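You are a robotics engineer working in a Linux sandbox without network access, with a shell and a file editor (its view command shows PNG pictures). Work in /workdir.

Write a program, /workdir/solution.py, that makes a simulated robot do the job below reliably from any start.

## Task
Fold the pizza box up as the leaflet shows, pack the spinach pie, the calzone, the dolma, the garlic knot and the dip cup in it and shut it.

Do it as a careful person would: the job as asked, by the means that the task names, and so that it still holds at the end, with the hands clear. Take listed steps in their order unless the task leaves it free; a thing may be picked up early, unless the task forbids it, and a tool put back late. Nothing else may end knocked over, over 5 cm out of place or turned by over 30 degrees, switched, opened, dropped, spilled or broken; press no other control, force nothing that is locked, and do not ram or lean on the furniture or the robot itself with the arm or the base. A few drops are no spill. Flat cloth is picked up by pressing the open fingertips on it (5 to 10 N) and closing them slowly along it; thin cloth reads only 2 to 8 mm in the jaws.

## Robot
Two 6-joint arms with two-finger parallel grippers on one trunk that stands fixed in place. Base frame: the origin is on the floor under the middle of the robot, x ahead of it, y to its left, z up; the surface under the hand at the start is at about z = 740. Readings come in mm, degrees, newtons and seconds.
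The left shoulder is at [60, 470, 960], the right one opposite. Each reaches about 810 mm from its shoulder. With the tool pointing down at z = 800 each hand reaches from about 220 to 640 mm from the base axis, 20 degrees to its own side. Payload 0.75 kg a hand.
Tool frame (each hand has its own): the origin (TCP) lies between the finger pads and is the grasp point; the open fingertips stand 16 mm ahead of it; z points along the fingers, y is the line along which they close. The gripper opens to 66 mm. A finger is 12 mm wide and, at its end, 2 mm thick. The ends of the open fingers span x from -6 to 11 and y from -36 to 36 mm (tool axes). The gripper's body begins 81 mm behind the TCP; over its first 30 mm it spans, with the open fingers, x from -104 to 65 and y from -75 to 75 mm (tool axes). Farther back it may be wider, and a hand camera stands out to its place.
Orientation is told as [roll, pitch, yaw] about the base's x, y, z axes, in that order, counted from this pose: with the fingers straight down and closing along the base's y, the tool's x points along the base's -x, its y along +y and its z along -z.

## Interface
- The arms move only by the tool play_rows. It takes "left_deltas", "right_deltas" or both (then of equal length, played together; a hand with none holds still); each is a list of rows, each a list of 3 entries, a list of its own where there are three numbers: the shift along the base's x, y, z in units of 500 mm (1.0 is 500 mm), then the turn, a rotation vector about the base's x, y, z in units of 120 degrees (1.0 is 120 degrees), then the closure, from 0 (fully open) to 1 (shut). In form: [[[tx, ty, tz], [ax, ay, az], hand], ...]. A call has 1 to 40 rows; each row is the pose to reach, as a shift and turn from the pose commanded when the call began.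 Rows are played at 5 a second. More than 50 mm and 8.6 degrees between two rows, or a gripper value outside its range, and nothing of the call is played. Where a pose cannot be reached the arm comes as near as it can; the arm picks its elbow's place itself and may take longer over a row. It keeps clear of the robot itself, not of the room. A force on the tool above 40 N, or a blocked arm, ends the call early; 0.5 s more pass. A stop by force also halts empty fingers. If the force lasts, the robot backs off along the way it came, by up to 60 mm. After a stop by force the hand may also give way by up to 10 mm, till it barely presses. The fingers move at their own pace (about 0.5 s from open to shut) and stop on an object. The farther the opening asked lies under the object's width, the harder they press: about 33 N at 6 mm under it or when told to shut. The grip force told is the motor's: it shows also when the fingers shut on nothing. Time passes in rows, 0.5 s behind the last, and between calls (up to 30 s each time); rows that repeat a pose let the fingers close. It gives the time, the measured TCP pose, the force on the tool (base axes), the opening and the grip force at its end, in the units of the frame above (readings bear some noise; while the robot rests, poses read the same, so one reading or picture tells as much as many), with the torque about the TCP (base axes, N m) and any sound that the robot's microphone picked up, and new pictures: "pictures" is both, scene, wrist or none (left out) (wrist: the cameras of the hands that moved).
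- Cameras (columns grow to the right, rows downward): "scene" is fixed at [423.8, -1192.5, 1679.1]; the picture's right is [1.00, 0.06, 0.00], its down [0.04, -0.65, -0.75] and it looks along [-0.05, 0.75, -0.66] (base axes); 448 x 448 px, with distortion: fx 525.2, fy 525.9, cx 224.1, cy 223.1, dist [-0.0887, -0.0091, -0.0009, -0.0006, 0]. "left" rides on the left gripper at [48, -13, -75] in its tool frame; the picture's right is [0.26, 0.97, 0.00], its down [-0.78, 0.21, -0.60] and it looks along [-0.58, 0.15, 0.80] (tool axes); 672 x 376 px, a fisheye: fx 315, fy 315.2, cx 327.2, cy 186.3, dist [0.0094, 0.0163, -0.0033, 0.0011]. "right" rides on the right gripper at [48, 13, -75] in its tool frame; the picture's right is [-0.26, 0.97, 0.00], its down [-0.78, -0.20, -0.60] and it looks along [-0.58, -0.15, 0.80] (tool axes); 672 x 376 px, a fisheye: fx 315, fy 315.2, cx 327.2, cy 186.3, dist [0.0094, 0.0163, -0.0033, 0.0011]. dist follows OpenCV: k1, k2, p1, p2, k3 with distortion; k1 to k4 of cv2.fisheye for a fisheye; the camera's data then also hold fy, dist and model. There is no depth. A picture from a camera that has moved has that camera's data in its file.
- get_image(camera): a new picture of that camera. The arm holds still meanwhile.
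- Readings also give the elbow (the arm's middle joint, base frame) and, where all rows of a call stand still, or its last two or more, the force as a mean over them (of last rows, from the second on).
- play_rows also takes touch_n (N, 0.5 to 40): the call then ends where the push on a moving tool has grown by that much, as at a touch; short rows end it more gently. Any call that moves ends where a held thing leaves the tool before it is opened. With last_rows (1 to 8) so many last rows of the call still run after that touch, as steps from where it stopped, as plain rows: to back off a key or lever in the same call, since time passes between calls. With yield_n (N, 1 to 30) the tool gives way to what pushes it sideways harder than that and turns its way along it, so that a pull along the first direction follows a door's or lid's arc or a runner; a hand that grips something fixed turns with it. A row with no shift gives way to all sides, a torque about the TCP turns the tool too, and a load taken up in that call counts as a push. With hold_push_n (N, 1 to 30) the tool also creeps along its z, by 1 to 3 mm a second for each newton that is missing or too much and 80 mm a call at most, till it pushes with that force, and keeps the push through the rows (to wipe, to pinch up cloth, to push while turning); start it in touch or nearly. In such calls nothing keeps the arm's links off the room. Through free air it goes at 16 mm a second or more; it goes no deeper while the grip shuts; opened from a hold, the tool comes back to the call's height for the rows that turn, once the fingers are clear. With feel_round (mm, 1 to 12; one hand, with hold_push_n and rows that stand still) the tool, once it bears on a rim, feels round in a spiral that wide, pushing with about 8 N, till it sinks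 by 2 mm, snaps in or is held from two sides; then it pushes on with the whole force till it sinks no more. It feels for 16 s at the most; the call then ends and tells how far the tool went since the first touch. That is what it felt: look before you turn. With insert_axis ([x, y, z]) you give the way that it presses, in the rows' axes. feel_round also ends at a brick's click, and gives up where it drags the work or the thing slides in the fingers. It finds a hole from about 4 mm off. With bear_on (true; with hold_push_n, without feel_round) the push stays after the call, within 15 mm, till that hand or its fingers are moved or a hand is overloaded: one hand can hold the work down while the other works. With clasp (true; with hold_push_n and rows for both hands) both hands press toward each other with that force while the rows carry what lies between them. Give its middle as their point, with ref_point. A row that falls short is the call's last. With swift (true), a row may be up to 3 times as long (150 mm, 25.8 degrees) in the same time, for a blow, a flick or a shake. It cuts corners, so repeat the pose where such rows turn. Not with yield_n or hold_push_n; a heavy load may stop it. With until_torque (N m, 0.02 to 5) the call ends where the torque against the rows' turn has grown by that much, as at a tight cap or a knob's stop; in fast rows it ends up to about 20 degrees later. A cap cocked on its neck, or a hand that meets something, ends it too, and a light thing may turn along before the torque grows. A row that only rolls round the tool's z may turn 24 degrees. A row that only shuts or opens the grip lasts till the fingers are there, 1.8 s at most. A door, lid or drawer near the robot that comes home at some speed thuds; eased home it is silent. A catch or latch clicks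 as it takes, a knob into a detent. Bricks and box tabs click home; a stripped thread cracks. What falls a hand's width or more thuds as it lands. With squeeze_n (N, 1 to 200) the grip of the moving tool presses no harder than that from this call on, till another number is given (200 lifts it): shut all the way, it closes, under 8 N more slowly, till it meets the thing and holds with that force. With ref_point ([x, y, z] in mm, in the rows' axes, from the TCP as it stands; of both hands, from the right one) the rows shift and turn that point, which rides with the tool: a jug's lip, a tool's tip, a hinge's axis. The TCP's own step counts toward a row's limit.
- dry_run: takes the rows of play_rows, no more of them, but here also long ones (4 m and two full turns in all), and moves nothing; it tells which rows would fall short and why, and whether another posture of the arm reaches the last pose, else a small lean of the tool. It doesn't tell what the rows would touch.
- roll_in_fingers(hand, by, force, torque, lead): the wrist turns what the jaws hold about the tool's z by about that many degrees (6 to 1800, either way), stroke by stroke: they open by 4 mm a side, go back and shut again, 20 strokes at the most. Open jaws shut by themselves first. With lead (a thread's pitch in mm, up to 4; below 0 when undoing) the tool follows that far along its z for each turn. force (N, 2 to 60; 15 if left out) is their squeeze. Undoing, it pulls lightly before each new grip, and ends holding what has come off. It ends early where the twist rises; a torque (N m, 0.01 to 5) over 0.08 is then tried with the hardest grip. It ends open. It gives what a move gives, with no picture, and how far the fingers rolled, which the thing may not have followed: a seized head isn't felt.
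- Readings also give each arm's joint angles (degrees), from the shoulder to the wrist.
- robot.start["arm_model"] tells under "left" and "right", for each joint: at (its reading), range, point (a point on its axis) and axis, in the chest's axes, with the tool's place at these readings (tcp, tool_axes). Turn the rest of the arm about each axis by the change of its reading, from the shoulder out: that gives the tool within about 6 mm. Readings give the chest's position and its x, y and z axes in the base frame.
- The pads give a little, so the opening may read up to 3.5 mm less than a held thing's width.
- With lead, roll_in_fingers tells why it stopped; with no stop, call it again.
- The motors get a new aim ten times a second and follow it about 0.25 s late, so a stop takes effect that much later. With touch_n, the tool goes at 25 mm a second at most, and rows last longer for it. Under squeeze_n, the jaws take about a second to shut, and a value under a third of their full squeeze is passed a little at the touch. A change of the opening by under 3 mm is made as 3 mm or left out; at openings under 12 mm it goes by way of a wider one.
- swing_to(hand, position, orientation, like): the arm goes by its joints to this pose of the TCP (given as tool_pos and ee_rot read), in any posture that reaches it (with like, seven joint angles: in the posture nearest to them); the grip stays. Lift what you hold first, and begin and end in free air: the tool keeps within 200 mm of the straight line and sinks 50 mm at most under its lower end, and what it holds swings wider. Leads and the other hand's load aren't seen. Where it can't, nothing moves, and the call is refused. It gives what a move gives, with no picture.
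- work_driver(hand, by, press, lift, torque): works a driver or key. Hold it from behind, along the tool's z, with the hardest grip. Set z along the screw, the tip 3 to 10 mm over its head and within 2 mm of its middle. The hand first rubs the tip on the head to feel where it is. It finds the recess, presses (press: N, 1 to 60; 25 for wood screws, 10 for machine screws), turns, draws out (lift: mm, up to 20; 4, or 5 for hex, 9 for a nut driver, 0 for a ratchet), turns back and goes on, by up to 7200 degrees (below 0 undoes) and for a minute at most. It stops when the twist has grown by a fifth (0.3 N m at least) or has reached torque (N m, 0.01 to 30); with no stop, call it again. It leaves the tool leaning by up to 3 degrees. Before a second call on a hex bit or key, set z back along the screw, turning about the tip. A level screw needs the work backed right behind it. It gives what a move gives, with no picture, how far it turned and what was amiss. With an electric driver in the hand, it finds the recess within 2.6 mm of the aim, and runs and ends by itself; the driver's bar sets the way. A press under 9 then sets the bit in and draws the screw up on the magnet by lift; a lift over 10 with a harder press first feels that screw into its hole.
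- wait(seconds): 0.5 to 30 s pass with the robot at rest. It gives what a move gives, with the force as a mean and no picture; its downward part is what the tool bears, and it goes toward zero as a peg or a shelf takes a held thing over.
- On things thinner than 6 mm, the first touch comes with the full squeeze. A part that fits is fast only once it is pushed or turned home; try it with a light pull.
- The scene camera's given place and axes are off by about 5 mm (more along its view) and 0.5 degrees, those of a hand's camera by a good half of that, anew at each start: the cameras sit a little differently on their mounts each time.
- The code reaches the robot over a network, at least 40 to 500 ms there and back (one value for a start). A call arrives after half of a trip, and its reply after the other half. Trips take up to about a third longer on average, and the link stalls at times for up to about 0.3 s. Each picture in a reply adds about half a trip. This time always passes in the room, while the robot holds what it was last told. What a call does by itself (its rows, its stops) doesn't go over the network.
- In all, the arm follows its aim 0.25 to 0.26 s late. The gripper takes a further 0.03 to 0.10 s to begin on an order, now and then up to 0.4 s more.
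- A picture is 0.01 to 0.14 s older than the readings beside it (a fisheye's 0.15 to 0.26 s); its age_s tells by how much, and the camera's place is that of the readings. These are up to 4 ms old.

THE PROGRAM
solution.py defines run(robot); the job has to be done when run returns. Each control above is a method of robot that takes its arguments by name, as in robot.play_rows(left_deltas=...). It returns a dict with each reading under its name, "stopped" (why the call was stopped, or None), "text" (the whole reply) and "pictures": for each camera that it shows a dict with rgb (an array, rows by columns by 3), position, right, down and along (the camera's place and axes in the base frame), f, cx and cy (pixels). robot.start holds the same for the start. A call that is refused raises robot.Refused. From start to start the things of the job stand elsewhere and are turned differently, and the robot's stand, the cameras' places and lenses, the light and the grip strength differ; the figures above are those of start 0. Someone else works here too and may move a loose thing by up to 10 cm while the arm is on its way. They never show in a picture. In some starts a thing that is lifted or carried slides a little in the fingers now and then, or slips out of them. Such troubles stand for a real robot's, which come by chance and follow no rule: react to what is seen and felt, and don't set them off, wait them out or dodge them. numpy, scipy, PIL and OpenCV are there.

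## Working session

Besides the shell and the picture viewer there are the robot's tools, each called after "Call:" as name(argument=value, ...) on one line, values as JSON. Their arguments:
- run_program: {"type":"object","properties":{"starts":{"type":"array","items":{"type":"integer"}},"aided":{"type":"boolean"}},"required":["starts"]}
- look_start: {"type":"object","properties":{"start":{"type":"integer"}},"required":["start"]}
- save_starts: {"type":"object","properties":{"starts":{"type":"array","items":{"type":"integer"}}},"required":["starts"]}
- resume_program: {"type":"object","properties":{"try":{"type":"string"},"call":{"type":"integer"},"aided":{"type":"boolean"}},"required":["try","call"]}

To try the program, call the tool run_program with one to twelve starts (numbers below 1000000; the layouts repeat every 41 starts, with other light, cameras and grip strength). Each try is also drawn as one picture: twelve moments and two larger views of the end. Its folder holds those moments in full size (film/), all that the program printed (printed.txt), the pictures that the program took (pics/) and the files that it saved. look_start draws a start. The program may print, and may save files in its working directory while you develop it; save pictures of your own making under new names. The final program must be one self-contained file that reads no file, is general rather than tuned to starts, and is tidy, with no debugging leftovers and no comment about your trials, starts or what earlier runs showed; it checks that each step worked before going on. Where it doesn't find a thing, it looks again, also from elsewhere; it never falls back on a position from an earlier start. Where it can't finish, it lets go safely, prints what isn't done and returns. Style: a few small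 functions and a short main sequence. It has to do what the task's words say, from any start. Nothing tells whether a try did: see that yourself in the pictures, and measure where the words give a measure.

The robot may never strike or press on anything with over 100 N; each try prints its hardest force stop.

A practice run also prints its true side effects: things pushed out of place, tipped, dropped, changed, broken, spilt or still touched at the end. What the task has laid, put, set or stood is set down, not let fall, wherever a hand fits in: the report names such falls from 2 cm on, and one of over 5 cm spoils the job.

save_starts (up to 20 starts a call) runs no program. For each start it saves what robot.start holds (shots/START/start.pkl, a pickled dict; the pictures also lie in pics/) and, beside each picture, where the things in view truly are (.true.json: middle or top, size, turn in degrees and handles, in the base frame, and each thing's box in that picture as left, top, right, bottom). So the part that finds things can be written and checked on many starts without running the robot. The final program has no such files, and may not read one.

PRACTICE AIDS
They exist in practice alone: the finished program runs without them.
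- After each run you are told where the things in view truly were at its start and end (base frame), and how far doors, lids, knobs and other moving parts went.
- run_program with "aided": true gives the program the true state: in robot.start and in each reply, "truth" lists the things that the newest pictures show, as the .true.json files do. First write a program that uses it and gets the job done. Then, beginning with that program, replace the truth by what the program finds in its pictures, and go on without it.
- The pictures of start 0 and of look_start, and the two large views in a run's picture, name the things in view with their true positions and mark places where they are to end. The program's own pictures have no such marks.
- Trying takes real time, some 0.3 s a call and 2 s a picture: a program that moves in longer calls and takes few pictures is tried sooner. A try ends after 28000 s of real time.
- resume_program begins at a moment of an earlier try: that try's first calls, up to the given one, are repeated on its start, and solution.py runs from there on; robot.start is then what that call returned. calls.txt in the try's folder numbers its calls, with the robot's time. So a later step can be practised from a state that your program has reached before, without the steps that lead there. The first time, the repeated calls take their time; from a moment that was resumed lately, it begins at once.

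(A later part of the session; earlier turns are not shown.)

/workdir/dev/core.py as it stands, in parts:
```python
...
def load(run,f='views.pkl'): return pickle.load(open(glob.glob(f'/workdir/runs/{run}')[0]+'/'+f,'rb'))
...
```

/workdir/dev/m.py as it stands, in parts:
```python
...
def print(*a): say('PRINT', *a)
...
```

Call:
run_program(starts=[2,7,12,16], aided=true)

```text
start 2: the program ran to its end; ended at 2687 s after 831 calls; force stops 0; side effects: none; picture: runs/060_start2/film.png
truly, at the start (base frame, mm): pizza box middle [424.0, -93.0, 741.0], turned 10.0 degrees; spinach pie middle [465.0, 349.0, 751.0], turned 19.0 degrees; pizza box inside top [424.0, -91.0, 743.0], turned 10.0 degrees; calzone middle [365.0, 438.0, 751.0], turned -133.0 degrees; dolma middle [399.0, -416.0, 750.0], turned 166.0 degrees; garlic knot middle [533.0, -368.0, 751.0], turned -11.0 degrees; dip cup middle [581.0, 284.0, 752.0], turned 60.0 degrees; pizza box left lid wing middle [278.0, 126.0, 741.0], turned to 0.0 degrees (shut 90.0, open 0.0); pizza box lid middle [383.0, 141.0, 741.0], turned to 0.0 degrees (shut 90.0, open 0.0); pizza box left front ear middle [331.0, -233.0, 741.0], turned to -0.0 degrees (shut 90.0, open 0.0); pizza box back wall middle [403.0, 27.0, 741.0], turned to -0.0 degrees (shut 90.0, open 0.0); pizza box left back ear middle [289.0, 6.0, 741.0], turned to 0.0 degrees (shut 90.0, open 0.0); pizza box front wall middle [445.0, -212.0, 741.0], turned to -0.0 degrees (shut 90.0, open 0.0); pizza box wall top middle [450.0, -240.0, 741.0], turned to -0.0 degrees (shut 90.0, open 0.0); pizza box left side middle [310.0, -113.0, 741.0], turned to 0.0 degrees (shut 90.0, open 0.0); pizza box inner wall middle [454.0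, -267.0, 741.0], turned to 0.0 degrees (shut 90.0, open 0.0)
truly, at the end (base frame, mm): pizza box middle [395.0, -35.0, 741.0], turned -3.0 degrees; spinach pie middle [435.0, -3.0, 754.0], turned -3.0 degrees; pizza box inside top [395.0, -34.0, 743.0], turned -3.0 degrees; calzone middle [361.0, -7.0, 754.0], turned -171.0 degrees; dolma middle [437.0, -74.0, 753.0], turned 88.0 degrees; garlic knot middle [397.0, -67.0, 754.0], turned -13.0 degrees; dip cup middle [396.0, -452.0, 752.0], turned -123.0 degrees; pizza box wall top middle [390.0, -129.0, 791.0], turned to 76.9 degrees (shut 90.0, open 0.0); pizza box front wall middle [390.0, -132.0, 766.0], turned to 89.6 degrees (shut 90.0, open 0.0); pizza box inner wall middle [390.0, -125.0, 768.0], turned to 102.0 degrees (shut 90.0, open 0.0); pizza box lid middle [401.0, 94.0, 848.0], turned to 79.9 degrees (shut 90.0, open 0.0); pizza box lid flap middle [399.0, 61.0, 945.0], turned to 61.3 degrees (shut 90.0, open 0.0); pizza box left lid wing middle [317.0, 79.0, 848.0], turned to 102.4 degrees (shut 90.0, open 0.0); pizza box right lid wing middle [484.0, 70.0, 848.0], turned to 97.8 degrees (shut 90.0, open 0.0); pizza box left side middle [302.0, -31.0, 766.0], turned to 88.5 degrees (shut 90.0, open 0.0); pizza box right side middle [487.0, -40.0, 766.0], turned to 88.5 degrees (shut 90.0, open 0.0)
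truly, parts that move: pizza box left lid wing turns from 90 (shut) to 0 (open) degrees: 0 at the start, 0 to 170.5 on the way, 102.4 at the end; pizza box lid turns from 90 (shut) to 0 (open) degrees: 0 at the start, -0.2 to 127.9 on the way, 79.9 at the end; pizza box left front ear turns from 90 (shut) to 0 (open) degrees: -0 at the start, -65.9 to 147.1 on the way, 89.8 at the end; pizza box back wall turns from 90 (shut) to 0 (open) degrees: -0 at the start, -3.5 to 38 on the way, 18.8 at the end; pizza box left back ear turns from 90 (shut) to 0 (open) degrees: 0 at the start, -65.9 to 172 on the way, 103.5 at the end; pizza box front wall turns from 90 (shut) to 0 (open) degrees: -0 at the start, -0 to 90.6 on the way, 89.6 at the end; pizza box wall top turns from 90 (shut) to 0 (open) degrees: -0 at the start, -0 to 97.7 on the way, 76.9 at the end; pizza box left side turns from 90 (shut) to 0 (open) degrees: 0 at the start, 0 to 156.9 on the way, 88.5 at the end

start 7: the program ran to its end; ended at 921 s after 253 calls; force stops 0; side effects: none; picture: runs/060_start7/film.png
truly, at the start (base frame, mm): pizza box middle [329.0, -4.0, 741.0], turned -159.0 degrees; spinach pie middle [297.0, 339.0, 751.0], turned -12.0 degrees; pizza box inside top [329.0, -6.0, 743.0], turned -159.0 degrees; calzone middle [447.0, 321.0, 751.0], turned 36.0 degrees; dolma middle [236.0, -330.0, 750.0], turned -56.0 degrees; garlic knot middle [285.0, -485.0, 751.0], turned 79.0 degrees; dip cup middle [531.0, 201.0, 752.0], turned -20.0 degrees; pizza box back wall middle [373.0, -117.0, 741.0], turned to -0.0 degrees (shut 90.0, open 0.0); pizza box right back ear middle [264.0, -159.0, 741.0], turned to 0.0 degrees (shut 90.0, open 0.0); pizza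 box lid middle [414.0, -226.0, 741.0], turned to 0.0 degrees (shut 90.0, open 0.0); pizza box right side middle [220.0, -46.0, 741.0], turned to 0.0 degrees (shut 90.0, open 0.0); pizza box right lid wing middle [316.0, -267.0, 741.0], turned to 0.0 degrees (shut 90.0, open 0.0); pizza box left back ear middle [480.0, -75.0, 741.0], turned to 0.0 degrees (shut 90.0, open 0.0); pizza box left lid wing middle [515.0, -190.0, 741.0], turned to 0.0 degrees (shut 90.0, open 0.0); pizza box left side middle [437.0, 38.0, 741.0], turned to 0.0 degrees (shut 90.0, open 0.0); pizza box wall top middle [275.0, 135.0, 741.0], turned to -0.0 degrees (shut 90.0, open 0.0)
truly, at the end (base frame, mm): pizza box middle [360.0, 143.0, 742.0], turned -179.0 degrees; spinach pie middle [324.0, 465.0, 751.0], turned -180.0 degrees; pizza box inside top [360.0, 141.0, 743.0], turned -179.0 degrees; calzone middle [403.0, 466.0, 751.0], turned 1.0 degrees; dolma middle [404.0, -432.0, 750.0], turned 179.0 degrees; garlic knot middle [285.0, -485.0, 751.0], turned 79.0 degrees; dip cup middle [500.0, 452.0, 752.0], turned 11.0 degrees; pizza box inner wall middle [358.0, 319.0, 742.0], turned to -0.0 degrees (shut 90.0, open 0.0); pizza box wall top middle [358.0, 292.0, 742.0], turned to -0.0 degrees (shut 90.0, open 0.0); pizza box lid flap middle [366.0, -206.0, 742.0], turned to 0.3 degrees (shut 90.0, open 0.0); pizza box front wall middle [359.0, 264.0, 742.0], turned to 0.2 degrees (shut 90.0, open 0.0); pizza box right front ear middle [251.0, 259.0, 766.0], turned to -32.3 degrees (shut 90.0, open 0.0); pizza box left front ear middle [470.0, 259.0, 766.0], turned to -42.9 degrees (shut 90.0, open 0.0); pizza box lid middle [364.0, -94.0, 741.0], turned to 0.0 degrees (shut 90.0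, open 0.0); pizza box left lid wing middle [470.0, -96.0, 742.0], turned to 0.4 degrees (shut 90.0, open 0.0); pizza box right lid wing middle [258.0, -99.0, 742.0], turned to 0.2 degrees (shut 90.0, open 0.0)
truly, parts that move: pizza box back wall turns from 90 (shut) to 0 (open) degrees: -0 at the start, -1.4 to 1.1 on the way, -0 at the end; pizza box right back ear turns from 90 (shut) to 0 (open) degrees: 0 at the start, -59.1 to 157.9 on the way, 94.3 at the end; pizza box lid turns from 90 (shut) to 0 (open) degrees: 0 at the start, -0.2 to 1.7 on the way, 0 at the end; pizza box right side turns from 90 (shut) to 0 (open) degrees: 0 at the start, 0 to 154.8 on the way, 89.7 at the end; pizza box right lid wing turns from 90 (shut) to 0 (open) degrees: 0 at the start, 0 to 0.2 on the way, 0.2 at the end; pizza box left back ear turns from 90 (shut) to 0 (open) degrees: 0 at the start, -75.9 to 0.1 on the way, -34.2 at the end; pizza box left lid wing turns from 90 (shut) to 0 (open) degrees: 0 at the start, 0 to 0.5 on the way, 0.4 at the end; pizza box left side turns from 90 (shut) to 0 (open) degrees: 0 at the start, 0 to 160 on the way, 89.2 at the end

start 12: the program ran to its end; ended at 1081 s after 426 calls; force stops 0; side effects: none; picture: runs/060_start12/film.png
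truly, at the start (base frame, mm): pizza box middle [384.0, 61.0, 741.0], turned -171.0 degrees; spinach pie middle [249.0, 341.0, 751.0], turned -58.0 degrees; pizza box inside top [385.0, 59.0, 743.0], turned -171.0 degrees; calzone middle [626.0, 306.0, 751.0], turned 12.0 degrees; dolma middle [325.0, -419.0, 750.0], turned 70.0 degrees; garlic knot middle [259.0, -406.0, 751.0], turned 44.0 degrees; dip cup middle [492.0, 283.0, 752.0], turned -177.0 degrees; pizza box left front ear middle [479.0, 200.0, 741.0], turned to -0.0 degrees (shut 90.0, open 0.0); pizza box inner wall middle [356.0, 235.0, 741.0], turned to 0.0 degrees (shut 90.0, open 0.0); pizza box wall top middle [361.0, 208.0, 741.0], turned to -0.0 degrees (shut 90.0, open 0.0); pizza box front wall middle [365.0, 181.0, 741.0], turned to -0.0 degrees (shut 90.0, open 0.0); pizza box right back ear middle [289.0, -77.0, 741.0], turned to 0.0 degrees (shut 90.0, open 0.0); pizza box right lid wing middle [318.0, -194.0, 741.0], turned to 0.0 degrees (shut 90.0, open 0.0); pizza box left side middle [499.0, 79.0, 741.0], turned to 0.0 degrees (shut 90.0, open 0.0); pizza box back wall middle [404.0, -59.0, 741.0], turned to -0.0 degrees (shut 90.0, open 0.0); pizza box lid middle [422.0, -173.0, 741.0], turned to 0.0 degrees (shut 90.0, open 0.0)
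truly, at the end (base frame, mm): pizza box middle [380.0, 136.0, 741.0], turned -176.0 degrees; spinach pie middle [403.0, 467.0, 751.0], turned 89.0 degrees; pizza box inside top [380.0, 134.0, 743.0], turned -176.0 degrees; calzone middle [626.0, 306.0, 751.0], turned 12.0 degrees; dolma middle [325.0, -419.0, 750.0], turned 70.0 degrees; garlic knot middle [259.0, -406.0, 751.0], turned 44.0 degrees; dip cup middle [481.0, 448.0, 752.0], turned -146.0 degrees; pizza box lid flap middle [405.0, -212.0, 742.0], turned to 0.1 degrees (shut 90.0, open 0.0); pizza box wall top middle [370.0, 285.0, 742.0], turned to -0.0 degrees (shut 90.0, open 0.0); pizza box inner wall middle [368.0, 312.0, 742.0], turned to -0.0 degrees (shut 90.0, open 0.0); pizza box front wall middle [372.0, 257.0, 742.0], turned to 0.1 degrees (shut 90.0, open 0.0); pizza box lid middle [397.0, -101.0, 741.0], turned to -0.0 degrees (shut 90.0, open 0.0); pizza box right lid wing middle [291.0, -111.0, 742.0], turned to 0.1 degrees (shut 90.0, open 0.0); pizza box left lid wing middle [503.0, -96.0, 742.0], turned to 0.2 degrees (shut 90.0, open 0.0); pizza box left front ear middle [487.0, 266.0, 742.0], turned to 0.1 degrees (shut 90.0, open 0.0); pizza box right front ear middle [256.0, 250.0, 742.0], turned to 0.1 degrees (shut 90.0, open 0.0)
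truly, parts that move: pizza box left front ear turns from 90 (shut) to 0 (open) degrees: -0 at the start, -0 to 0.1 on the way, 0.1 at the end; pizza box inner wall turns from 90 (shut) to 0 (open) degrees: 0 at the start, 0 to 0 on the way, -0 at the end; pizza box wall top turns from 90 (shut) to 0 (open) degrees: -0 at the start, -0 to -0 on the way, -0 at the end; pizza box front wall turns from 90 (shut) to 0 (open) degrees: -0 at the start, -0 to 0.1 on the way, 0.1 at the end; pizza box right back ear turns from 90 (shut) to 0 (open) degrees: 0 at the start, 0 to 0.2 on the way, 0.2 at the end; pizza box right lid wing turns from 90 (shut) to 0 (open) degrees: 0 at the start, 0 to 0.1 on the way, 0.1 at the end; pizza box left side turns from 90 (shut) to 0 (open) degrees: 0 at the start, 0 to 0.1 on the way, 0.1 at the end; pizza box back wall turns from 90 (shut) to 0 (open) degrees: -0 at the start, -0.1 to 0.1 on the way, 0.1 at the end

start 16: the program ran to its end; ended at 2346 s after 689 calls; force stops 2, the hardest at 40 N; side effects: side pie broken; picture: runs/060_start16/film.png
truly, at the start (base frame, mm): pizza box middle [264.0, 84.0, 741.0], turned 171.0 degrees; spinach pie middle [300.0, 414.0, 751.0], turned 173.0 degrees; pizza box inside top [263.0, 83.0, 743.0], turned 171.0 degrees; calzone middle [526.0, 278.0, 751.0], turned 51.0 degrees; dolma middle [438.0, -219.0, 750.0], turned -84.0 degrees; garlic knot middle [301.0, -360.0, 751.0], turned 60.0 degrees; dip cup middle [436.0, 434.0, 752.0], turned 51.0 degrees; pizza box left back ear middle [360.0, -52.0, 741.0], turned to 0.0 degrees (shut 90.0, open 0.0); pizza box back wall middle [245.0, -35.0, 741.0], turned to -0.0 degrees (shut 90.0, open 0.0);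 pizza box left lid wing middle [333.0, -169.0, 741.0], turned to 0.0 degrees (shut 90.0, open 0.0); pizza box left side middle [378.0, 67.0, 741.0], turned to 0.0 degrees (shut 90.0, open 0.0); pizza box lid middle [228.0, -150.0, 741.0], turned to 0.0 degrees (shut 90.0, open 0.0); pizza box left front ear middle [397.0, 188.0, 741.0], turned to -0.0 degrees (shut 90.0, open 0.0); pizza box inner wall middle [290.0, 259.0, 741.0], turned to 0.0 degrees (shut 90.0, open 0.0); pizza box wall top middle [286.0, 232.0, 741.0], turned to -0.0 degrees (shut 90.0, open 0.0); leaflet middle [656.0, -65.0, 873.0], turned -81.0 degrees
truly, at the end (base frame, mm): pizza box middle [371.0, 55.0, 741.0], turned 153.0 degrees; spinach pie middle [394.0, 467.0, 745.0], turned -2.0 degrees; pizza box inside top [370.0, 53.0, 743.0], turned 153.0 degrees; calzone middle [351.0, 109.0, 754.0], turned 152.0 degrees; dolma middle [392.0, -4.0, 753.0], turned 64.0 degrees; garlic knot middle [358.0, 14.0, 754.0], turned 4.0 degrees; dip cup middle [307.0, 45.0, 755.0], turned 22.0 degrees; pizza box wall top middle [413.0, 138.0, 790.0], turned to 94.1 degrees (shut 90.0, open 0.0); pizza box front wall middle [414.0, 141.0, 766.0], turned to 89.5 degrees (shut 90.0, open 0.0); pizza box inner wall middle [411.0, 135.0, 766.0], turned to 85.1 degrees (shut 90.0, open 0.0); pizza box left lid wing middle [404.0, -66.0, 867.0], turned to 98.0 degrees (shut 90.0, open 0.0); pizza box left side middle [452.0, 14.0, 766.0], turned to 91.5 degrees (shut 90.0, open 0.0); pizza box lid flap middle [321.0, -43.0, 969.0], turned to -65.2 degrees (shut 90.0, open 0.0); pizza box lid middle [320.0, -45.0, 867.0], turned to 54.1 degrees (shut 90.0, open 0.0); pizza box right back ear middle [273.0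, 1.0, 765.0], turned to 92.7 degrees (shut 90.0, open 0.0); pizza box left back ear middle [386.0, -57.0, 765.0], turned to 91.1 degrees (shut 90.0, open 0.0)
truly, parts that move: pizza box left back ear turns from 90 (shut) to 0 (open) degrees: 0 at the start, -74.3 to 157.9 on the way, 91.1 at the end; pizza box back wall turns from 90 (shut) to 0 (open) degrees: -0 at the start, -3.6 to 90.8 on the way, 47.3 at the end; pizza box left lid wing turns from 90 (shut) to 0 (open) degrees: 0 at the start, -0.3 to 164.4 on the way, 98 at the end; pizza box left side turns from 90 (shut) to 0 (open) degrees: 0 at the start, 0 to 159.5 on the way, 91.5 at the end; pizza box lid turns from 90 (shut) to 0 (open) degrees: 0 at the start, -0.2 to 94.8 on the way, 54.1 at the end; pizza box left front ear turns from 90 (shut) to 0 (open) degrees: -0 at the start, -74.3 to 147.7 on the way, 89.6 at the end; pizza box inner wall turns from 90 (shut) to 0 (open) degrees: 0 at the start, 0 to 108.6 on the way, 85.1 at the end; pizza box wall top turns from 90 (shut) to 0 (open) degrees: -0 at the start, -0 to 97.9 on the way, 94.1 at the end
```

```bash
cd /workdir/runs; cat 060_start2/out.txt | cut -c1-170
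```

```text
17 fit 1085 0.000 [ 428 -93 -170.] [ 4.1 0 -0.2]
35 fit 1082 0.000 [428 93 -10.] [ 4.1 -0 0.3]
35 seek ('spin', 470, -348, 160) ('calz', 368, -436, 315) ('dolm', 402, 415, 15) ('garl', 536, 367, 0) ('dip ', 586, -282, 0)
35 == bring the blank within reach
37 see dolma [402 414 15.] 0.88 d=1 [ 3 -2.] 
47 carry dolma r cost 24 [400 448 0.] w 31.8
48 see dolma [400 449 0.] 0.88 d=1 [ 4 -2.] 
50 see garli [536 365 0.] 0.83 d=2 [ 3 -3.] 
60 carry garli r cost 34 [480 448 0.] w 48.6
61 see garli [480 448 0.] 0.83 d=1 [ 2 -2.] 
63 see spina [ 469 -349 160.] 0.91 d=1 [4 0.] 
73 carry spina l cost 24 [ 416 -384 90.] w 54.2
74 see spina [ 414 -386 90.] 0.90 d=3 [ 3 -0.] 
76 see dip c [ 586 -284 0.] 0.91 d=2 [5 0.] 
86 carry dip c l cost 34 [ 496 -384 0.] w 61.9
87 see dip c [ 496 -384 0.] 0.92 d=0 [4 1.] 
96 fit 377 0.000 [415 128 -4.] [3.8 0.1 0.2]
105 fit 364 0.000 [411 133 -3.] [4.2 0.3 0.2]
114 fit 364 0.000 [409 133 -3.] [4.1 0 0.1]
123 fit 358 0.000 [408 133 -3.] [4 0.1 0.3]
132 fit 360 0.000 [407 134 -3.] [4.3 0.4 0.4]
151 fit 1623 0.001 [407 134 -2.] [4.2 0.5 0.4]
154 fit 367 0.000 [408 134 -2.] [4.7 0.9 0.5]
154 == fold the near side up
163 fit 359 0.000 [405 135 -2.] [4.5 1 0.2]
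172 fit 358 0.000 [405 135 -2.] [4.8 0.9 0.3]
181 fit 357 0.000 [404 135 -2.] [4.3 0.5 0.4]
190 fit 353 0.000 [404 135 -2.] [4.9 0.6 0.1]
199 fit 357 0.000 [404 135 -2.] [4.6 0.6 0.5]
217 fit 455 0.000 [405 136 -2.] [4.2 1.2 0.4] ns=95/94 nfe=-37/-37 nbe=-38/-37
217 == fold the far side up
226 fit 364 0.000 [372 137 -2.] [4.1 0.9 0.3]
235 fit 303 0.000 [362 135 -1.] [4.5 0.7 0.4]
244 fit 294 0.000 [360 135 -1.] [4.5 0.6 0.3]
262 fit 323 0.000 [359 137 -1.] [5.1 0.6 0.2] fs=97/95 ffe=-40/-40 fbe=-40/-40
262 == fold the near back ear in
275 fit 322 0.000 [360 138 -1.] [ 5.5 0.3 -0 ] nbe=94/94
275 == fold the far back ear in
288 fit 306 0.000 [358 140 0.] [5.3 0.5 0 ] fbe=94/94
288 == fold the near front ear in
301 fit 308 0.000 [359 141 -0.] [5.4 0.4 0.3] ns=95/90 nfe=88/88
301 == fold the far front ear in
314 fit 303 0.000 [359 144 0.] [4.9 0.4 0.4] ffe=88/89 ns=95/90
314 == roll the front wall in
341 fit 349 0.000 [360 145 0.] [ 5.3 -0.1 0.2] fw=89/89 wt=90/91 iw=90/88 ns=95/90
341 == fold the far wing up
359 fit 373 0.000 [362 142 -1.] [ 4.8 0.1 -0.1] Fwg=97/98 ns=96/90
359 == fold the flap up
368 fit 365 0.000 [359 138 -1.] [ 5.1 -0.3 0 ]
386 fit 354 0.000 [360 136 -1.] [ 5.3 -0.3 -0.1] flap=3/2 ns=95/90
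386 == fold the flap up
404 fit 349 0.000 [361 135 -1.] [ 4.7 -0.2 -0.2] flap=67/66 ns=95/90
404 == fold the near wing up
413 fit 478 0.000 [391 136 0.] [4.1 0.5 0.2]
431 fit 514 0.000 [396 136 0.] [3.8 0.4 0 ] Nwg=88/89
431 == fold the near wing up
440 fit 571 0.000 [397 135 0.] [3.5 0.2 0.3] Nwg=105/102
440 == centre the box
449 fit 600 0.000 [401 48 -0.] [ 3.6 -0.3 0 ]
458 fit 612 0.000 [398 35 -1.] [ 4.5 0.4 -0 ] ffe=85/90
467 fit 618 0.000 [396 32 -0.] [ 4.1 0.7 -0 ]
470 fit 600 0.000 [396 32 -0.] [ 4.1 0.7 -0 ]
470 == pack the dolma
472 see dolma [401 450 0.] 0.88 d=1 [ 4 -1.] 
482 carry dolma r cost 3 [443 69 90.] w 31.8
483 see dolma [442 72 90.] 0.88 d=3 [5 2.] 
486 fit 608 0.000 [396 32 -0.] [ 4 0.8 -0 ] ffe=85/90 fbe=98/94
486 == pack the dip cup
488 see dip c [ 496 -384 0.] 0.91 d=0 [4 1.] 
499 carry dip c l cost 8 [349 61 180.] w 62.3
500 see dip c [345 61 0.] 0.85 d=4 [5 2.] 
503 fit 521 0.000 [396 32 -0.] [4 0.5 0.1] ffe=85/90 fbe=98/94
503 == pack the garlic knot
505 see garli [481 450 0.] 0.83 d=2 [ 3 -1.] 
515 carry garli r cost 4 [402 66 -0.] w 48.6
516 see garli [401 65 0.] 0.77 d=1 [5 0.] 
519 fit 602 0.000 [396 32 -0.] [ 4.1 0.7 -0 ] ffe=85/90 fbe=98/94
519 == pack the spinach pie
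521 see spina [ 415 -385 90.] 0.88 d=2 [4 1.] 
531 carry spina l cost 18 [438 0 180.] w 54.2
532 see spina [432 1 180.] 0.86 d=6 [2 2.] 
535 fit 602 0.000 [396 32 -0.] [4.3 0.6 0 ] ffe=85/90 fbe=98/94
535 == pack the calzone
537 see calzo [ 370 -438 310.] 0.89 d=3 [ 5 -0.] 
547 carry calzo l cost 11 [364 -4 -0.] w 48.6
548 see calzo [363 -4 0.] 0.82 d=0 [8 1.] 
551 fit 555 0.000 [396 32 -0.] [4.1 0.8 0.1] ffe=85/90 fbe=98/94
551 == shut the lid
581 fit 509 0.000 [398 35 -0.] [4.1 0.7 0.1] wt=90/82 iw=90/97 bw=18/18 lid=79/80 flap=87/61 nfe=86/90
581 == shut the lid
611 fit 513 0.000 [400 39 -0.] [3.7 1 0.1] wt=90/79 iw=90/100 bw=19/18 lid=79/80 flap=87/61 nbe=95/104
611 == shut the lid
613 see dip c [350 64 0.] 0.81 d=6 [ 5 -0.] 
623 carry dip c r cost 50 [400 448 0.] w 61.9
624 see dip c [400 450 0.] 0.90 d=2 [ 4 -2.] 
633 fit 510 0.000 [400 34 1.] [ 3.6 1 -0.1] wt=90/79 iw=90/100 flap=87/61 fbe=99/104 nbe=96/104
642 fit 513 0.000 [398 33 1.] [3.8 1.1 0.1] wt=90/79 iw=90/100 flap=87/61 fbe=99/103 nbe=96/103
651 fit 519 0.000 [397 31 2.] [ 3.8 0.8 -0.1] wt=90/79 iw=90/100 flap=87/61 fbe=99/103 nbe=96/103
681 fit 509 0.000 [399 35 2.] [3.7 0.9 0.1] wt=90/78 iw=90/101 bw=19/19 lid=79/80 flap=87/61 nbe=96/104
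681 == shut the lid
690 fit 513 0.000 [397 32 2.] [3.6 0.8 0.1] fw=86/90 wt=90/78 iw=90/101 flap=87/61 fbe=99/103 nbe=96/103
699 fit 509 0.000 [396 32 2.] [ 3.7 0.5 -0.1] fw=85/90 wt=90/78 iw=90/101 flap=87/61 fbe=99/103 ns=93/89 nbe=96/103
708 fit 510 0.000 [396 32 2.] [ 3.7 0.8 -0.1] fw=85/90 wt=90/78 iw=90/101 flap=87/61 fbe=99/103 Fwg=94/98 nbe=96/103
717 fit 511 0.000 [396 32 3.] [3.2 0.5 0 ] fw=85/90 wt=90/78 iw=90/101 flap=87/61 fbe=99/103 ns=93/89 nbe=96/103
726 fit 513 0.000 [396 32 3.] [3.5 0.8 0.1] fw=85/90 wt=90/78 iw=90/101 flap=87/61 fbe=99/103 nbe=96/103
756 fit 514 0.000 [397 36 3.] [ 3.6 0.3 -0.1] fw=85/90 wt=90/78 iw=90/102 bw=19/19 lid=79/80 flap=87/61 nbe=96/104
756 == shut the lid
765 fit 512 0.000 [397 34 3.] [ 3.7 0.6 -0 ] fw=85/90 wt=90/78 iw=90/102 flap=87/61 fbe=99/104 nbe=96/104
774 fit 512 0.000 [397 34 3.] [ 3.7 0.5 -0.1] fw=85/90 wt=90/78 iw=90/101 flap=87/61 fbe=99/104 ns=93/89 nbe=96/104
783 fit 507 0.000 [397 34 3.] [ 3.7 0.5 -0 ] fw=85/90 wt=90/78 iw=90/101 flap=87/61 fbe=99/104 ns=93/89 nbe=96/104
792 fit 509 0.000 [397 33 3.] [ 3.4 0.3 -0.2] fw=85/90 wt=90/78 iw=90/101 flap=87/61 fbe=99/103 ns=93/89 nbe=96/103
801 fit 513 0.000 [397 33 3.] [ 3.4 0.6 -0.2] fw=85/90 wt=90/78 iw=90/101 flap=87/61 fbe=99/103 ns=93/89 nbe=96/103
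831 fit 520 0.000 [398 36 3.] [3.4 0.9 0.1] fw=85/90 wt=90/77 iw=90/102 bw=20/19 lid=79/80 flap=87/61 nbe=96/104
GAVE UP could not shut the lid in 5 tries
831 calls 1366 s real
```

```bash
cd /workdir/runs; cat 060_start7/out.txt | cut -c1-170; cat 060_start12/out.txt | cut -c1-170 | head -60
```

```text
17 fit 1023 0.000 [325 -5 21.] [-3.6 -1.5 0.1]
17 seek ('spin', 294, 338, 350) ('calz', 445, 320, 35) ('dolm', 234, -330, 125) ('garl', 282, -486, 0) ('dip ', 526, 199, 0)
17 == bring the blank within reach
19 see spina [293 338 350.] 0.90 d=1 [-4 -1.] 
25 CARRYFAIL spina l cost 32 [400 464 0.] w 64.3
38 seek ('spin', 362, 282, 340)
40 see dolma [ 232 -338 125.] 0.88 d=8 [-4 -8.] 
50 carry dolma r cost 35 [ 400 -432 0.] w 32.1
51 see dolma [ 402 -433 0.] 0.88 d=2 [-2 -1.] 
53 see calzo [444 320 35.] 0.91 d=0 [-2 -1.] 
63 carry calzo l cost 31 [400 464 0.] w 48.9
64 see calzo [401 465 0.] 0.90 d=1 [-2 -1.] 
66 see spina [360 283 340.] 0.91 d=2 [-4 -1.] 
76 carry spina l cost 41 [320 464 180.] w 54.3
77 see spina [322 462 180.] 0.92 d=2 [-2 -3.] 
79 see dip c [528 198 0.] 0.89 d=2 [-4 -2.] 
89 carry dip c l cost 43 [496 448 0.] w 61.6
90 see dip c [497 448 0.] 0.90 d=1 [-3 -4.] 
99 NOFIT 87 0.090 [396 135 0.] [ 28.7 27 -11 ]
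99 fit 402 0.000 [364 108 11.] [-3.5 -0.5 0.2]
108 fit 399 0.000 [384 131 5.] [-3.2 -0.9 0.3]
117 fit 400 0.001 [393 134 2.] [-2.8 -0.6 0.1]
136 fit 1943 0.001 [395 133 2.] [-0.5 -1.1 0.2]
139 fit 399 0.000 [395 134 2.] [-1.1 -0.5 0.1]
139 == fold the near side up
157 fit 481 0.000 [397 136 2.] [-0 0.9 0.6] ns=94/92 nfe=-33/-32 nbe=-32/-32
157 == fold the far side up
166 fit 393 0.000 [365 134 0.] [-1.1 -0.9 0.1]
175 fit 399 0.001 [357 135 -0.] [-1.3 -1 0.2]
193 fit 412 0.001 [356 137 1.] [-1 -1.4 0 ] fs=97/96 ffe=-43/-43 fbe=-43/-43
193 == fold the near back ear in
206 fit 435 0.001 [356 138 1.] [-0.9 -1.4 0.3] nbe=94/94
206 == fold the far back ear in
PRINT fold the far back ear in: the left arm does not reach [465 12 35.]
215 fit 433 0.001 [357 138 1.] [-0.9 -1.2 0.1] fbe=-43/nan
215 == fold the far back ear in
PRINT fold the far back ear in: the left arm does not reach [466 13 35.]
224 fit 431 0.001 [358 139 1.] [-0.5 -1.3 0.1] fbe=-43/nan
224 == fold the far back ear in
PRINT fold the far back ear in: the left arm does not reach [466 13 35.]
233 fit 427 0.001 [359 140 1.] [-0.8 -1 0 ] fbe=-43/nan
233 == fold the far back ear in
243 fit 422 0.001 [359 141 1.] [-0.5 -1 0.4] fbe=-34/-35
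243 == fold the far back ear in
253 fit 429 0.001 [360 142 1.] [-0.6 -1 0.1] fbe=-34/-34
GAVE UP could not fold the far back ear in in 5 tries
253 calls 448 s real
17 fit 1316 0.000 [384 63 9.] [-0.7 2.8 0.3]
17 seek ('spin', 246, 343, 300) ('calz', 628, 310, 10) ('dolm', 328, -416, 70) ('garl', 260, -404, 0) ('dip ', 490, 284, 0)
17 == bring the blank within reach
19 see spina [246 342 300.] 0.88 d=0 [-3 2.] 
22 SHORT left hand out of reach, approached as far as the arm can: row 5 (row 5: the arm would meet the robot's body; short by 6.0 mm and 0.0 degrees)
30 carry spina l cost 35 [400 464 90.] w 53.8
31 see spina [401 467 90.] 0.89 d=3 [-2 -0.] 
33 see dip c [490 284 0.] 0.88 d=1 [-2 2.] 
43 carry dip c l cost 37 [480 448 0.] w 61.6
44 see dip c [479 450 0.] 0.86 d=2 [-2 2.] 
53 fit 384 0.000 [383 120 6.] [-0.9 2.6 0.3]
62 fit 386 0.000 [381 130 5.] [-1.1 2.5 0.1]
71 fit 385 0.000 [376 136 5.] [-0.7 2.3 0.2]
80 fit 385 0.000 [376 135 5.] [-0.6 1.9 0.2]
89 fit 388 0.000 [377 135 5.] [-0.3 2.4 0.1]
108 fit 1934 0.001 [377 133 5.] [0.4 0.9 0.1]
111 fit 385 0.000 [377 133 5.] [0.1 1 0.1]
111 == fold the near side up
120 fit 388 0.000 [377 135 5.] [-0.4 1.3 0.3]
129 fit 390 0.000 [377 134 5.] [-0.2 1.1 0.3]
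138 fit 388 0.000 [377 135 5.] [-0.1 1.3 0.3]
147 fit 387 0.000 [377 134 5.] [-0.4 0.8 -0.1]
156 fit 388 0.000 [378 135 5.] [-0.3 1 -0 ]
161 SHORT left hand out of reach, approached as far as the arm can: row 1 (row 1: the arm would meet the robot's body; short by 3.0 mm and 0.0 degrees)
174 fit 380 0.000 [378 136 5.] [-0.2 1 0.3] ns=-1/0 nfe=0/0 nbe=2/0
174 == fold the near side up
183 fit 400 0.000 [377 135 5.] [-0.3 1 0.1]
192 fit 397 0.000 [377 135 5.] [-0.2 1 0.1]
201 fit 395 0.000 [377 135 5.] [-0.3 0.9 0.1]
210 fit 395 0.000 [378 134 5.] [-0.2 1 0.4]
219 fit 394 0.000 [377 134 4.] [-0.5 1.1 0.3]
237 fit 376 0.000 [378 135 4.] [-0.1 0.6 0.2] ns=-1/0 nfe=0/0 nbe=1/0
237 == fold the near side up
246 fit 396 0.000 [378 135 4.] [-0.5 1 -0 ]
255 fit 391 0.000 [378 136 4.] [-0.4 1.2 0 ]
264 fit 395 0.000 [378 135 4.] [-0.3 1.1 -0 ]
273 fit 393 0.000 [378 135 4.] [-0.4 0.9 -0 ]
282 fit 395 0.000 [378 135 4.] [-0.2 1 -0.1]
300 fit 380 0.001 [378 136 4.] [-0.5 1.1 0.2] ns=-1/0 nfe=0/0 nbe=1/0
300 == fold the near side up
309 fit 398 0.000 [379 135 4.] [-0.3 0.8 0.2]
318 fit 398 0.000 [379 135 4.] [-0.4 1.2 0.2]
327 fit 396 0.000 [379 135 4.] [-0.3 1.1 0.1]
336 fit 396 0.000 [378 135 4.] [-0.6 0.9 0.2]
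345 fit 394 0.000 [378 134 4.] [-0.7 0.9 0.2]
363 fit 380 0.000 [379 135 4.] [-0.2 1.1 0.1] ns=-1/0 nfe=0/0 nbe=2/0
363 == fold the near side up
372 fit 395 0.000 [378 135 4.] [-0.6 1.1 0.1]
381 fit 399 0.000 [378 135 4.] [-0.6 0.9 0.1]
390 fit 400 0.000 [378 135 4.] [-0.6 1.1 0.1]
399 fit 396 0.000 [379 134 4.] [-0.5 1.1 0.1]
408 fit 392 0.000 [378 134 4.] [-0.5 0.8 0.1]
426 fit 379 0.000 [380 136 4.] [-0.1 0.8 0.3] ns=-1/0 nfe=0/0 nbe=1/0
GAVE UP could not fold the near side up in 5 tries
426 calls 538 s real
```

```bash
cd /workdir/runs; cat 060_start16/out.txt | cut -c1-170
```

```text
17 fit 727 0.000 [266 84 -9.] [ 2.7 -0.5 -0.4]
17 seek ('spin', 304, 411, 175) ('calz', 528, 274, 55) ('dolm', 438, -220, 95) ('garl', 300, -360, 0) ('dip ', 441, 430, 0)
17 == bring the blank within reach
19 see spina [306 410 175.] 0.90 d=2 [ 6 -4.] 
29 carry spina l cost 29 [384 464 180.] w 54.0
30 see spina [381 466 180.] 0.91 d=3 [ 5 -4.] 
32 see calzo [530 274 50.] 0.89 d=2 [ 4 -4.] 
42 carry calzo l cost 43 [400 544 0.] w 49.2
43 see calzo [400 546 0.] 0.90 d=2 [ 7 -3.] 
45 see dolma [ 438 -222 95.] 0.87 d=2 [ 0 -3.] 
55 carry dolma r cost 28 [ 400 -384 0.] w 32.0
56 see dolma [ 402 -384 0.] 0.87 d=2 [-3 -2.] 
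65 fit 422 0.001 [374 127 -9.] [ 3.3 -2.8 -0.3]
74 fit 423 0.001 [393 135 -5.] [ 4.4 -2.9 -0.5]
83 fit 423 0.001 [393 134 -4.] [ 3.5 -3.2 -0.6]
92 fit 425 0.001 [394 135 -3.] [ 3.1 -3.4 -0.4]
101 fit 423 0.001 [394 135 -3.] [ 3.2 -3.2 -0.4]
120 fit 1862 0.001 [394 135 -3.] [ 3.7 -3.6 -0.5]
123 fit 420 0.001 [394 135 -3.] [ 3.2 -3.2 -0.4]
123 == fold the near side up
132 fit 415 0.001 [395 135 -2.] [ 3.5 -3.7 -0.4]
141 fit 419 0.001 [395 135 -2.] [ 3.2 -3.8 -0.3]
150 fit 419 0.001 [395 135 -2.] [ 3.5 -3.7 -0.5]
168 fit 442 0.001 [396 136 -2.] [ 2.8 -3.8 -0.5] ns=96/94 nfe=-38/-38 nbe=-37/-38
168 == fold the far side up
177 fit 484 0.001 [369 136 -2.] [ 3.2 -3.5 -0.4]
186 fit 469 0.000 [361 135 -1.] [ 3.4 -3.4 -0.5]
195 fit 476 0.001 [359 135 -1.] [ 3 -3.4 -0.6]
213 fit 477 0.001 [358 137 0.] [ 3.8 -3.5 -0.6] fs=97/95 ffe=-43/-42 fbe=-42/-42
213 == fold the near back ear in
226 fit 510 0.001 [358 138 0.] [ 3.2 -3.9 -0.5] nbe=94/94
226 == fold the far back ear in
239 fit 480 0.001 [359 139 0.] [ 3.6 -3.8 -0.2] fbe=94/94
239 == fold the near front ear in
252 fit 478 0.001 [359 141 0.] [ 3.6 -3.8 -0.5] nfe=88/88
252 == fold the far front ear in
265 fit 480 0.001 [358 142 1.] [ 3 -3.8 -0.3] ffe=88/88
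265 == roll the front wall in
294 fit 523 0.001 [358 145 1.] [ 3.6 -3.9 -0.6] fw=88/89 wt=90/91 iw=90/88
294 == fold the far wing up
312 fit 443 0.001 [361 143 -0.] [ 3.1 -4.1 -0.6] Fwg=98/99
312 == fold the flap up
321 fit 528 0.000 [360 141 0.] [ 3 -4.2 -0.6]
339 fit 532 0.000 [361 140 0.] [ 3.7 -3.7 -0.6] flap=65/66
339 == fold the near wing up
348 fit 597 0.000 [391 135 1.] [ 3.2 -4 -0.4]
366 fit 567 0.000 [393 133 1.] [ 3.7 -3.9 -0.7] Nwg=94/96
366 == centre the box
375 fit 599 0.000 [402 47 -0.] [ 2.9 -5.2 -0.6]
384 fit 595 0.000 [398 35 -1.] [ 2.3 -5.8 -0.5]
393 fit 603 0.000 [395 32 -0.] [ 2.4 -5.2 -0.4] flap=70/65 nfe=86/90
396 fit 600 0.000 [395 32 -0.] [ 2.5 -5.3 -0.4] flap=70/65
396 == pack the dolma
398 see dolma [ 404 -384 0.] 0.88 d=1 [-1 -2.] 
408 carry dolma r cost 7 [439 -11 270.] w 31.9
409 see dolma [439 -13 90.] 0.81 d=2 [ 3 -4.] 
412 fit 604 0.000 [395 31 -0.] [ 2.5 -5.4 -0.5] flap=70/65 ffe=86/90
412 == pack the dip cup
414 see dip c [443 429 0.] 0.90 d=2 [ 7 -5.] 
424 carry dip c l cost 1 [347 -0 -0.] w 62.3
425 see dip c [347 -2 0.] 0.84 d=2 [ 3 -5.] 
428 fit 599 0.000 [395 32 -0.] [ 2.6 -5.2 -0.4] flap=71/65
428 == pack the garlic knot
430 see garli [ 300 -362 0.] 0.83 d=2 [-0 -2.] 
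440 carry garli r cost 9 [401 -7 -0.] w 48.8
441 see garli [403 -6 0.] 0.71 d=2 [ 3 -3.] 
PRINT pack the garlic knot: not to be seen: garlic knot
468 fit 597 0.000 [395 32 -0.] [ 2.5 -5.3 -0.4] flap=71/65 Nwg=91/96
468 == pack the spinach pie
470 see spina [384 465 180.] 0.91 d=2 [ 8 -5.] 
481 carry spina l cost 3 [437 64 -0.] w 54.0
482 see spina [432 63 0.] 0.84 d=6 [-2 -5.] 
485 fit 605 0.000 [395 31 -0.] [ 2.6 -5.4 -0.4] flap=71/65 nfe=85/90 Nwg=91/96
485 == pack the calzone
487 see calzo [400 546 0.] 0.90 d=0 [ 7 -4.] 
498 carry calzo l cost 6 [361 69 180.] w 49.2
499 see calzo [357 67 180.] 0.77 d=4 [ 2 -6.] 
502 fit 609 0.000 [395 32 -0.] [ 2.6 -5.2 -0.4] flap=71/65 nfe=86/90 Nwg=91/96
502 == shut the lid
532 fit 330 0.000 [402 51 1.] [ 1 -3.4 -0.5] bw=77/82 lid=60/62 flap=87/-29 fbe=94/89 nbe=93/89
532 == shut the lid
541 NOFIT 222 0.068 [392 30 0.] [-8.1 21.5 -2.5] wt=90/94 iw=90/85 bw=77/51 flap=87/-80 fbe=94/89 nbe=93/89
541 NOFIT 221 0.067 [392 30 0.] [-8.1 21.5 -2.5] wt=90/94 iw=90/85 bw=77/51 flap=87/-80 fbe=94/89 nbe=93/89
541 fit 367 0.004 [403 7 2.] [ 2.8 -1.9 -0.5] wt=90/94 iw=90/85 bw=47/51 lid=52/57 flap=63/-80 fs=95/nan fbe=94/89 Fwg=67/98 ns=93/92 nbe=93/89 Nwg=105/95
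543 see dip c [335 -18 0.] 0.36 d=23 [-18 16.] 
PRINT shut the lid: not to be seen: dip cup
571 fit 328 0.007 [403 5 2.] [ 3 -3.2 -0.5] wt=90/94 iw=90/85 bw=44/nan lid=58/57 flap=65/-80 Fwg=68/98 Nwg=105/95
571 == shut the lid
573 see dip c [353 7 0.] 0.01 d=9 [ 67 -111.] 
PRINT shut the lid: not to be seen: dip cup
601 NOFIT 45 0.509 [403 5 2.] [ 58.3 -135.4 23.8] wt=90/94 iw=90/85 bw=44/nan lid=58/59 flap=65/-64 Fwg=68/98 Nwg=105/95
601 fit 419 0.012 [350 138 -22.] [ 5.2 -2.7 -0 ] wt=90/94 iw=90/85 bw=53/nan lid=55/59 flap=65/-64 Fwg=72/98 Nwg=105/95
601 == shut the lid
610 fit 402 0.005 [371 54 -27.] [ 4.3 -5.3 -0.1] wt=90/94 iw=90/85 lid=50/54 flap=67/-65 Fwg=73/98 Nwg=105/95
619 fit 418 0.004 [371 55 -27.] [ 4.4 -4.2 -0.2] wt=90/94 iw=90/85 lid=49/54 flap=69/-65 Fwg=73/98
628 fit 421 0.005 [372 54 -27.] [ 5.1 -4.4 -0.2] wt=90/94 iw=90/85 lid=50/54 flap=71/-65 Fwg=73/98
637 fit 429 0.004 [373 52 -27.] [ 4.5 -4.6 -0.4] wt=90/94 iw=90/85 lid=50/54 flap=73/-65 Fwg=73/98
642 STOP stopped in row 16 (right hand): the force on the tool passed its limit at 40 N (the readings are from after th
PRINT shut the lid: stopped in row 16 (right hand): the force on the tool passed its limit at 40 N (the readings are from after the stop); the commanded pose is now the m
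651 fit 421 0.005 [375 50 -27.] [ 3.9 -4.6 -0.4] wt=90/94 iw=90/85 bw=48/47 lid=49/54 flap=75/-65 Fwg=73/98
651 == shut the lid
653 see spina [431 52 335.] 0.74 d=22 [ 1 -6.] 4
655 see spina [432 55 335.] 0.88 d=3 [ 2 -3.] 4
665 carry spina l cost 60 [400 464 0.] w 53.6
666 see spina [398 463 0.] 0.90 d=2 [ 4 -4.] 4
675 fit 424 0.004 [375 50 -27.] [ 4.1 -4.7 -0.4] wt=90/94 iw=90/85 lid=50/54 flap=76/-65 Fwg=73/98
680 STOP stopped in row 11 (right hand): the force on the tool passed its limit at 40 N (the readings are from after th
PRINT shut the lid: stopped in row 11 (right hand): the force on the tool passed its limit at 40 N (the readings are from after the stop); the commanded pose is now the m
689 fit 413 0.004 [375 50 -27.] [ 4 -4.6 -0.3] wt=90/94 iw=90/85 bw=48/47 lid=50/54 flap=77/-65 Fwg=73/98
GAVE UP could not shut the lid in 5 tries
689 calls 1182 s real
```

```bash
cd /workdir/runs; awk '$1>=112 && $1<=120 || $1>=157 && $1<=172' 060_start12/log.txt | cut -c1-100; echo; awk '$1>=234 && $1<=241' 060_start7/log.txt; python -c "
import pickle
s=pickle.load(open('/workdir/shots/0/start.pkl','rb'))
print([j['range'] for j in s['arm_model']['left']['joints']] if 'joints' in s['arm_model']['left'] else s['arm_model']['left'])"
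```

```text
112 F [373 183 20.] e[0.4 0.6 7.5] F[0 0 0.] w0.0 
113 F [373 183 4.] e[-5 4.9 -0.2] F[ 0 0 -8.] w0.0 
114 K [396 -96 20.] e[-1.8 0 -0.6] F[0 0 0.] w0.0 
115 K [396 -96 4.] e[-2.5 -1.5 -1.5] F[ 0 0 -8.] w0.0 
116 F [396 185 4.] e[0.2 6.8 0.4] F[ 3 0 -8.] w0.0 
116 K [396 -95 4.] e[-1.9 -1.4 -1.5] F[-1 3 -8.] w0.0 
117 F [396 185 29.] e[1.8 0.5 6.7] F[0 0 0.] w0.0 
117 K [396 -95 29.] e[-0.3 0.5 -0.5] F[0 0 0.] w0.0 
118 F [ 0 170 170.] e[0.1 0.2 7.1] F[0 0 0.] w66.0 
119 K [ 0 -330 170.] e[-0.3 1.2 0.7] F[0 0 0.] w66.0 
157 K [ 25 -30 20.] e[-0.7 -1.1 -0.5] F[0 0 0.] w66.0 
158 K [ 25 -30 4.] e[-0.3 -0.9 0.6] F[ 0 0 -22.] w65.6 
159 F [-118 5 24.] e[-0.7 -0.7 6.6] F[0 0 0.] w58.0 
160 F [-118 5 12.] e[-0.6 -0.5 6.6] F[0 0 0.] w58.0 
160 K [ 25 -30 4.] e[-0.2 -0.9 0.6] F[ 0 0 -22.] w65.6 
161 F [-118 5 4.] e[-0.6 -0.4 14.4] F[ 0 0 -4.] w58.0 
161 K [ 25 -30 4.] e[-0.2 -0.9 0.6] F[ 0 0 -22.] w65.6 
162 F [-112 5 4.] e[29.7 8.2 18.9] F[14 0 -2.] w58.0 
162 K [ 25 -30 4.] e[-0.2 -1.3 0.3] F[ -8 -0 -22.] w65.6 
163 F [-97 5 39.] e[29.5 9.6 17.9] F[14 -0 -5.] w58.0 
163 K [ 25 -30 4.] e[-0.3 -1.3 0.3] F[ -8 -0 -22.] w65.6 
164 F [-115 5 34.] e[ 2.9 -4 17.6] F[0 0 0.] w58.0 
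164 K [ 25 -30 4.] e[-0.3 -0.7 0.6] F[ 0 0 -22.] w65.6 
165 F [-112 30 32.] e[-0.2 -1.3 14.5] F[0 0 0.] w61.0 
166 F [-112 30 20.] e[ 1.2 -2.9 17.5] F[0 0 0.] w61.0 
166 K [ 25 -30 4.] e[-0.3 -0.7 0.6] F[ 0 0 -22.] w65.6 
167 F [-112 30 12.] e[ 0 1.2 14.4] F[ 0 0 -4.] w61.0 
167 K [ 25 -30 4.] e[-0.2 -0.7 0.6] F[ 0 0 -22.] w65.6 
168 F [-105 30 12.] e[25.3 5.8 19 ] F[14 0 -2.] w61.0 
168 K [ 25 -30 4.] e[-0.2 -1.2 0.3] F[ -8 -0 -22.] w65.6 
169 F [-43 29 32.] e[ 8.3 10.3 8.7] F[ 7 0 -13.] w19.6 
169 K [ 25 -30 4.] e[-0.3 -0.9 0.4] F[ -4 -0 -22.] w65.6 
171 F [-72 29 87.] e[ 0.8 -2.2 16.6] F[0 0 0.] w19.6 
171 K [ 25 -30 4.] e[-0.3 -0.4 0.6] F[ 0 0 -22.] w65.6 
172 F [ -0 170 170.] e[ 3.3 -2.8 18.6] F[0 0 0.] w66.0 

234 K [ -0 -235 20.] e[ 1.2 -1.3 2.5] F[0 0 0.] w0.0 
235 K [ -0 -235 4.] e[ 0.2 -2.5 0.5] F[ 0 0 -15.] w0.0 
236 F [ 107 -127 70.] e[ 0.7 -0.4 0.1] F[0 0 0.] w52.9 
237 F [ 103 -129 35.] e[ 2.5 -1.3 7.8] F[0 0 0.] w15.9 
238 F [ 101 -130 35.] e[ 2.9 -2.7 11.7] F[0 0 0.] w0.0 
239 F [ 101 -130 80.] e[ 1.3 -2.1 -1.7] F[0 0 0.] w15.9 
240 F [ 0 170 170.] e[1.4 0.6 0.4] F[0 0 0.] w65.9 
{'at': [52.99, 22.03, 0.0, 75.92, 0.17, 83.04, 52.73], 'range': [[-175.0, 175.0], [-104.0, 70.0], [0.0, 0.0], [2.0, 178.0], [-175.0, 175.0], [-105.0, 126.0], [-175.0, 175.0]], 'point': [[60.0, 470.0, -48.0], [60.0, 470.0, 0.0], [60.0, 470.0, 0.0], [161.0, 336.1, 255.8], [280.2, 177.9, 228.1], [339.8, 98.8, 214.2], [338.4, 100.1, 109.5]], 'axis': [[0.0, 0.0, -1.0], [0.7986, 0.6019, 0.0], [0.0, 0.0, 0.0], [0.7986, 0.6019, 0.0], [-0.5961, 0.7909, 0.1384], [0.7983, 0.6022, -0.003], [0.0129, -0.0121, 0.9998]], 'slides': [False, False, False, False, False, False, False], 'tcp': [337.3, 101.2, 14.5], 'tool_axes': [[-0.9999, 0.0033, 0.0121], [0.0034, 0.9999, 0.012], [-0.0121, 0.0121, -0.9999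]]}
```

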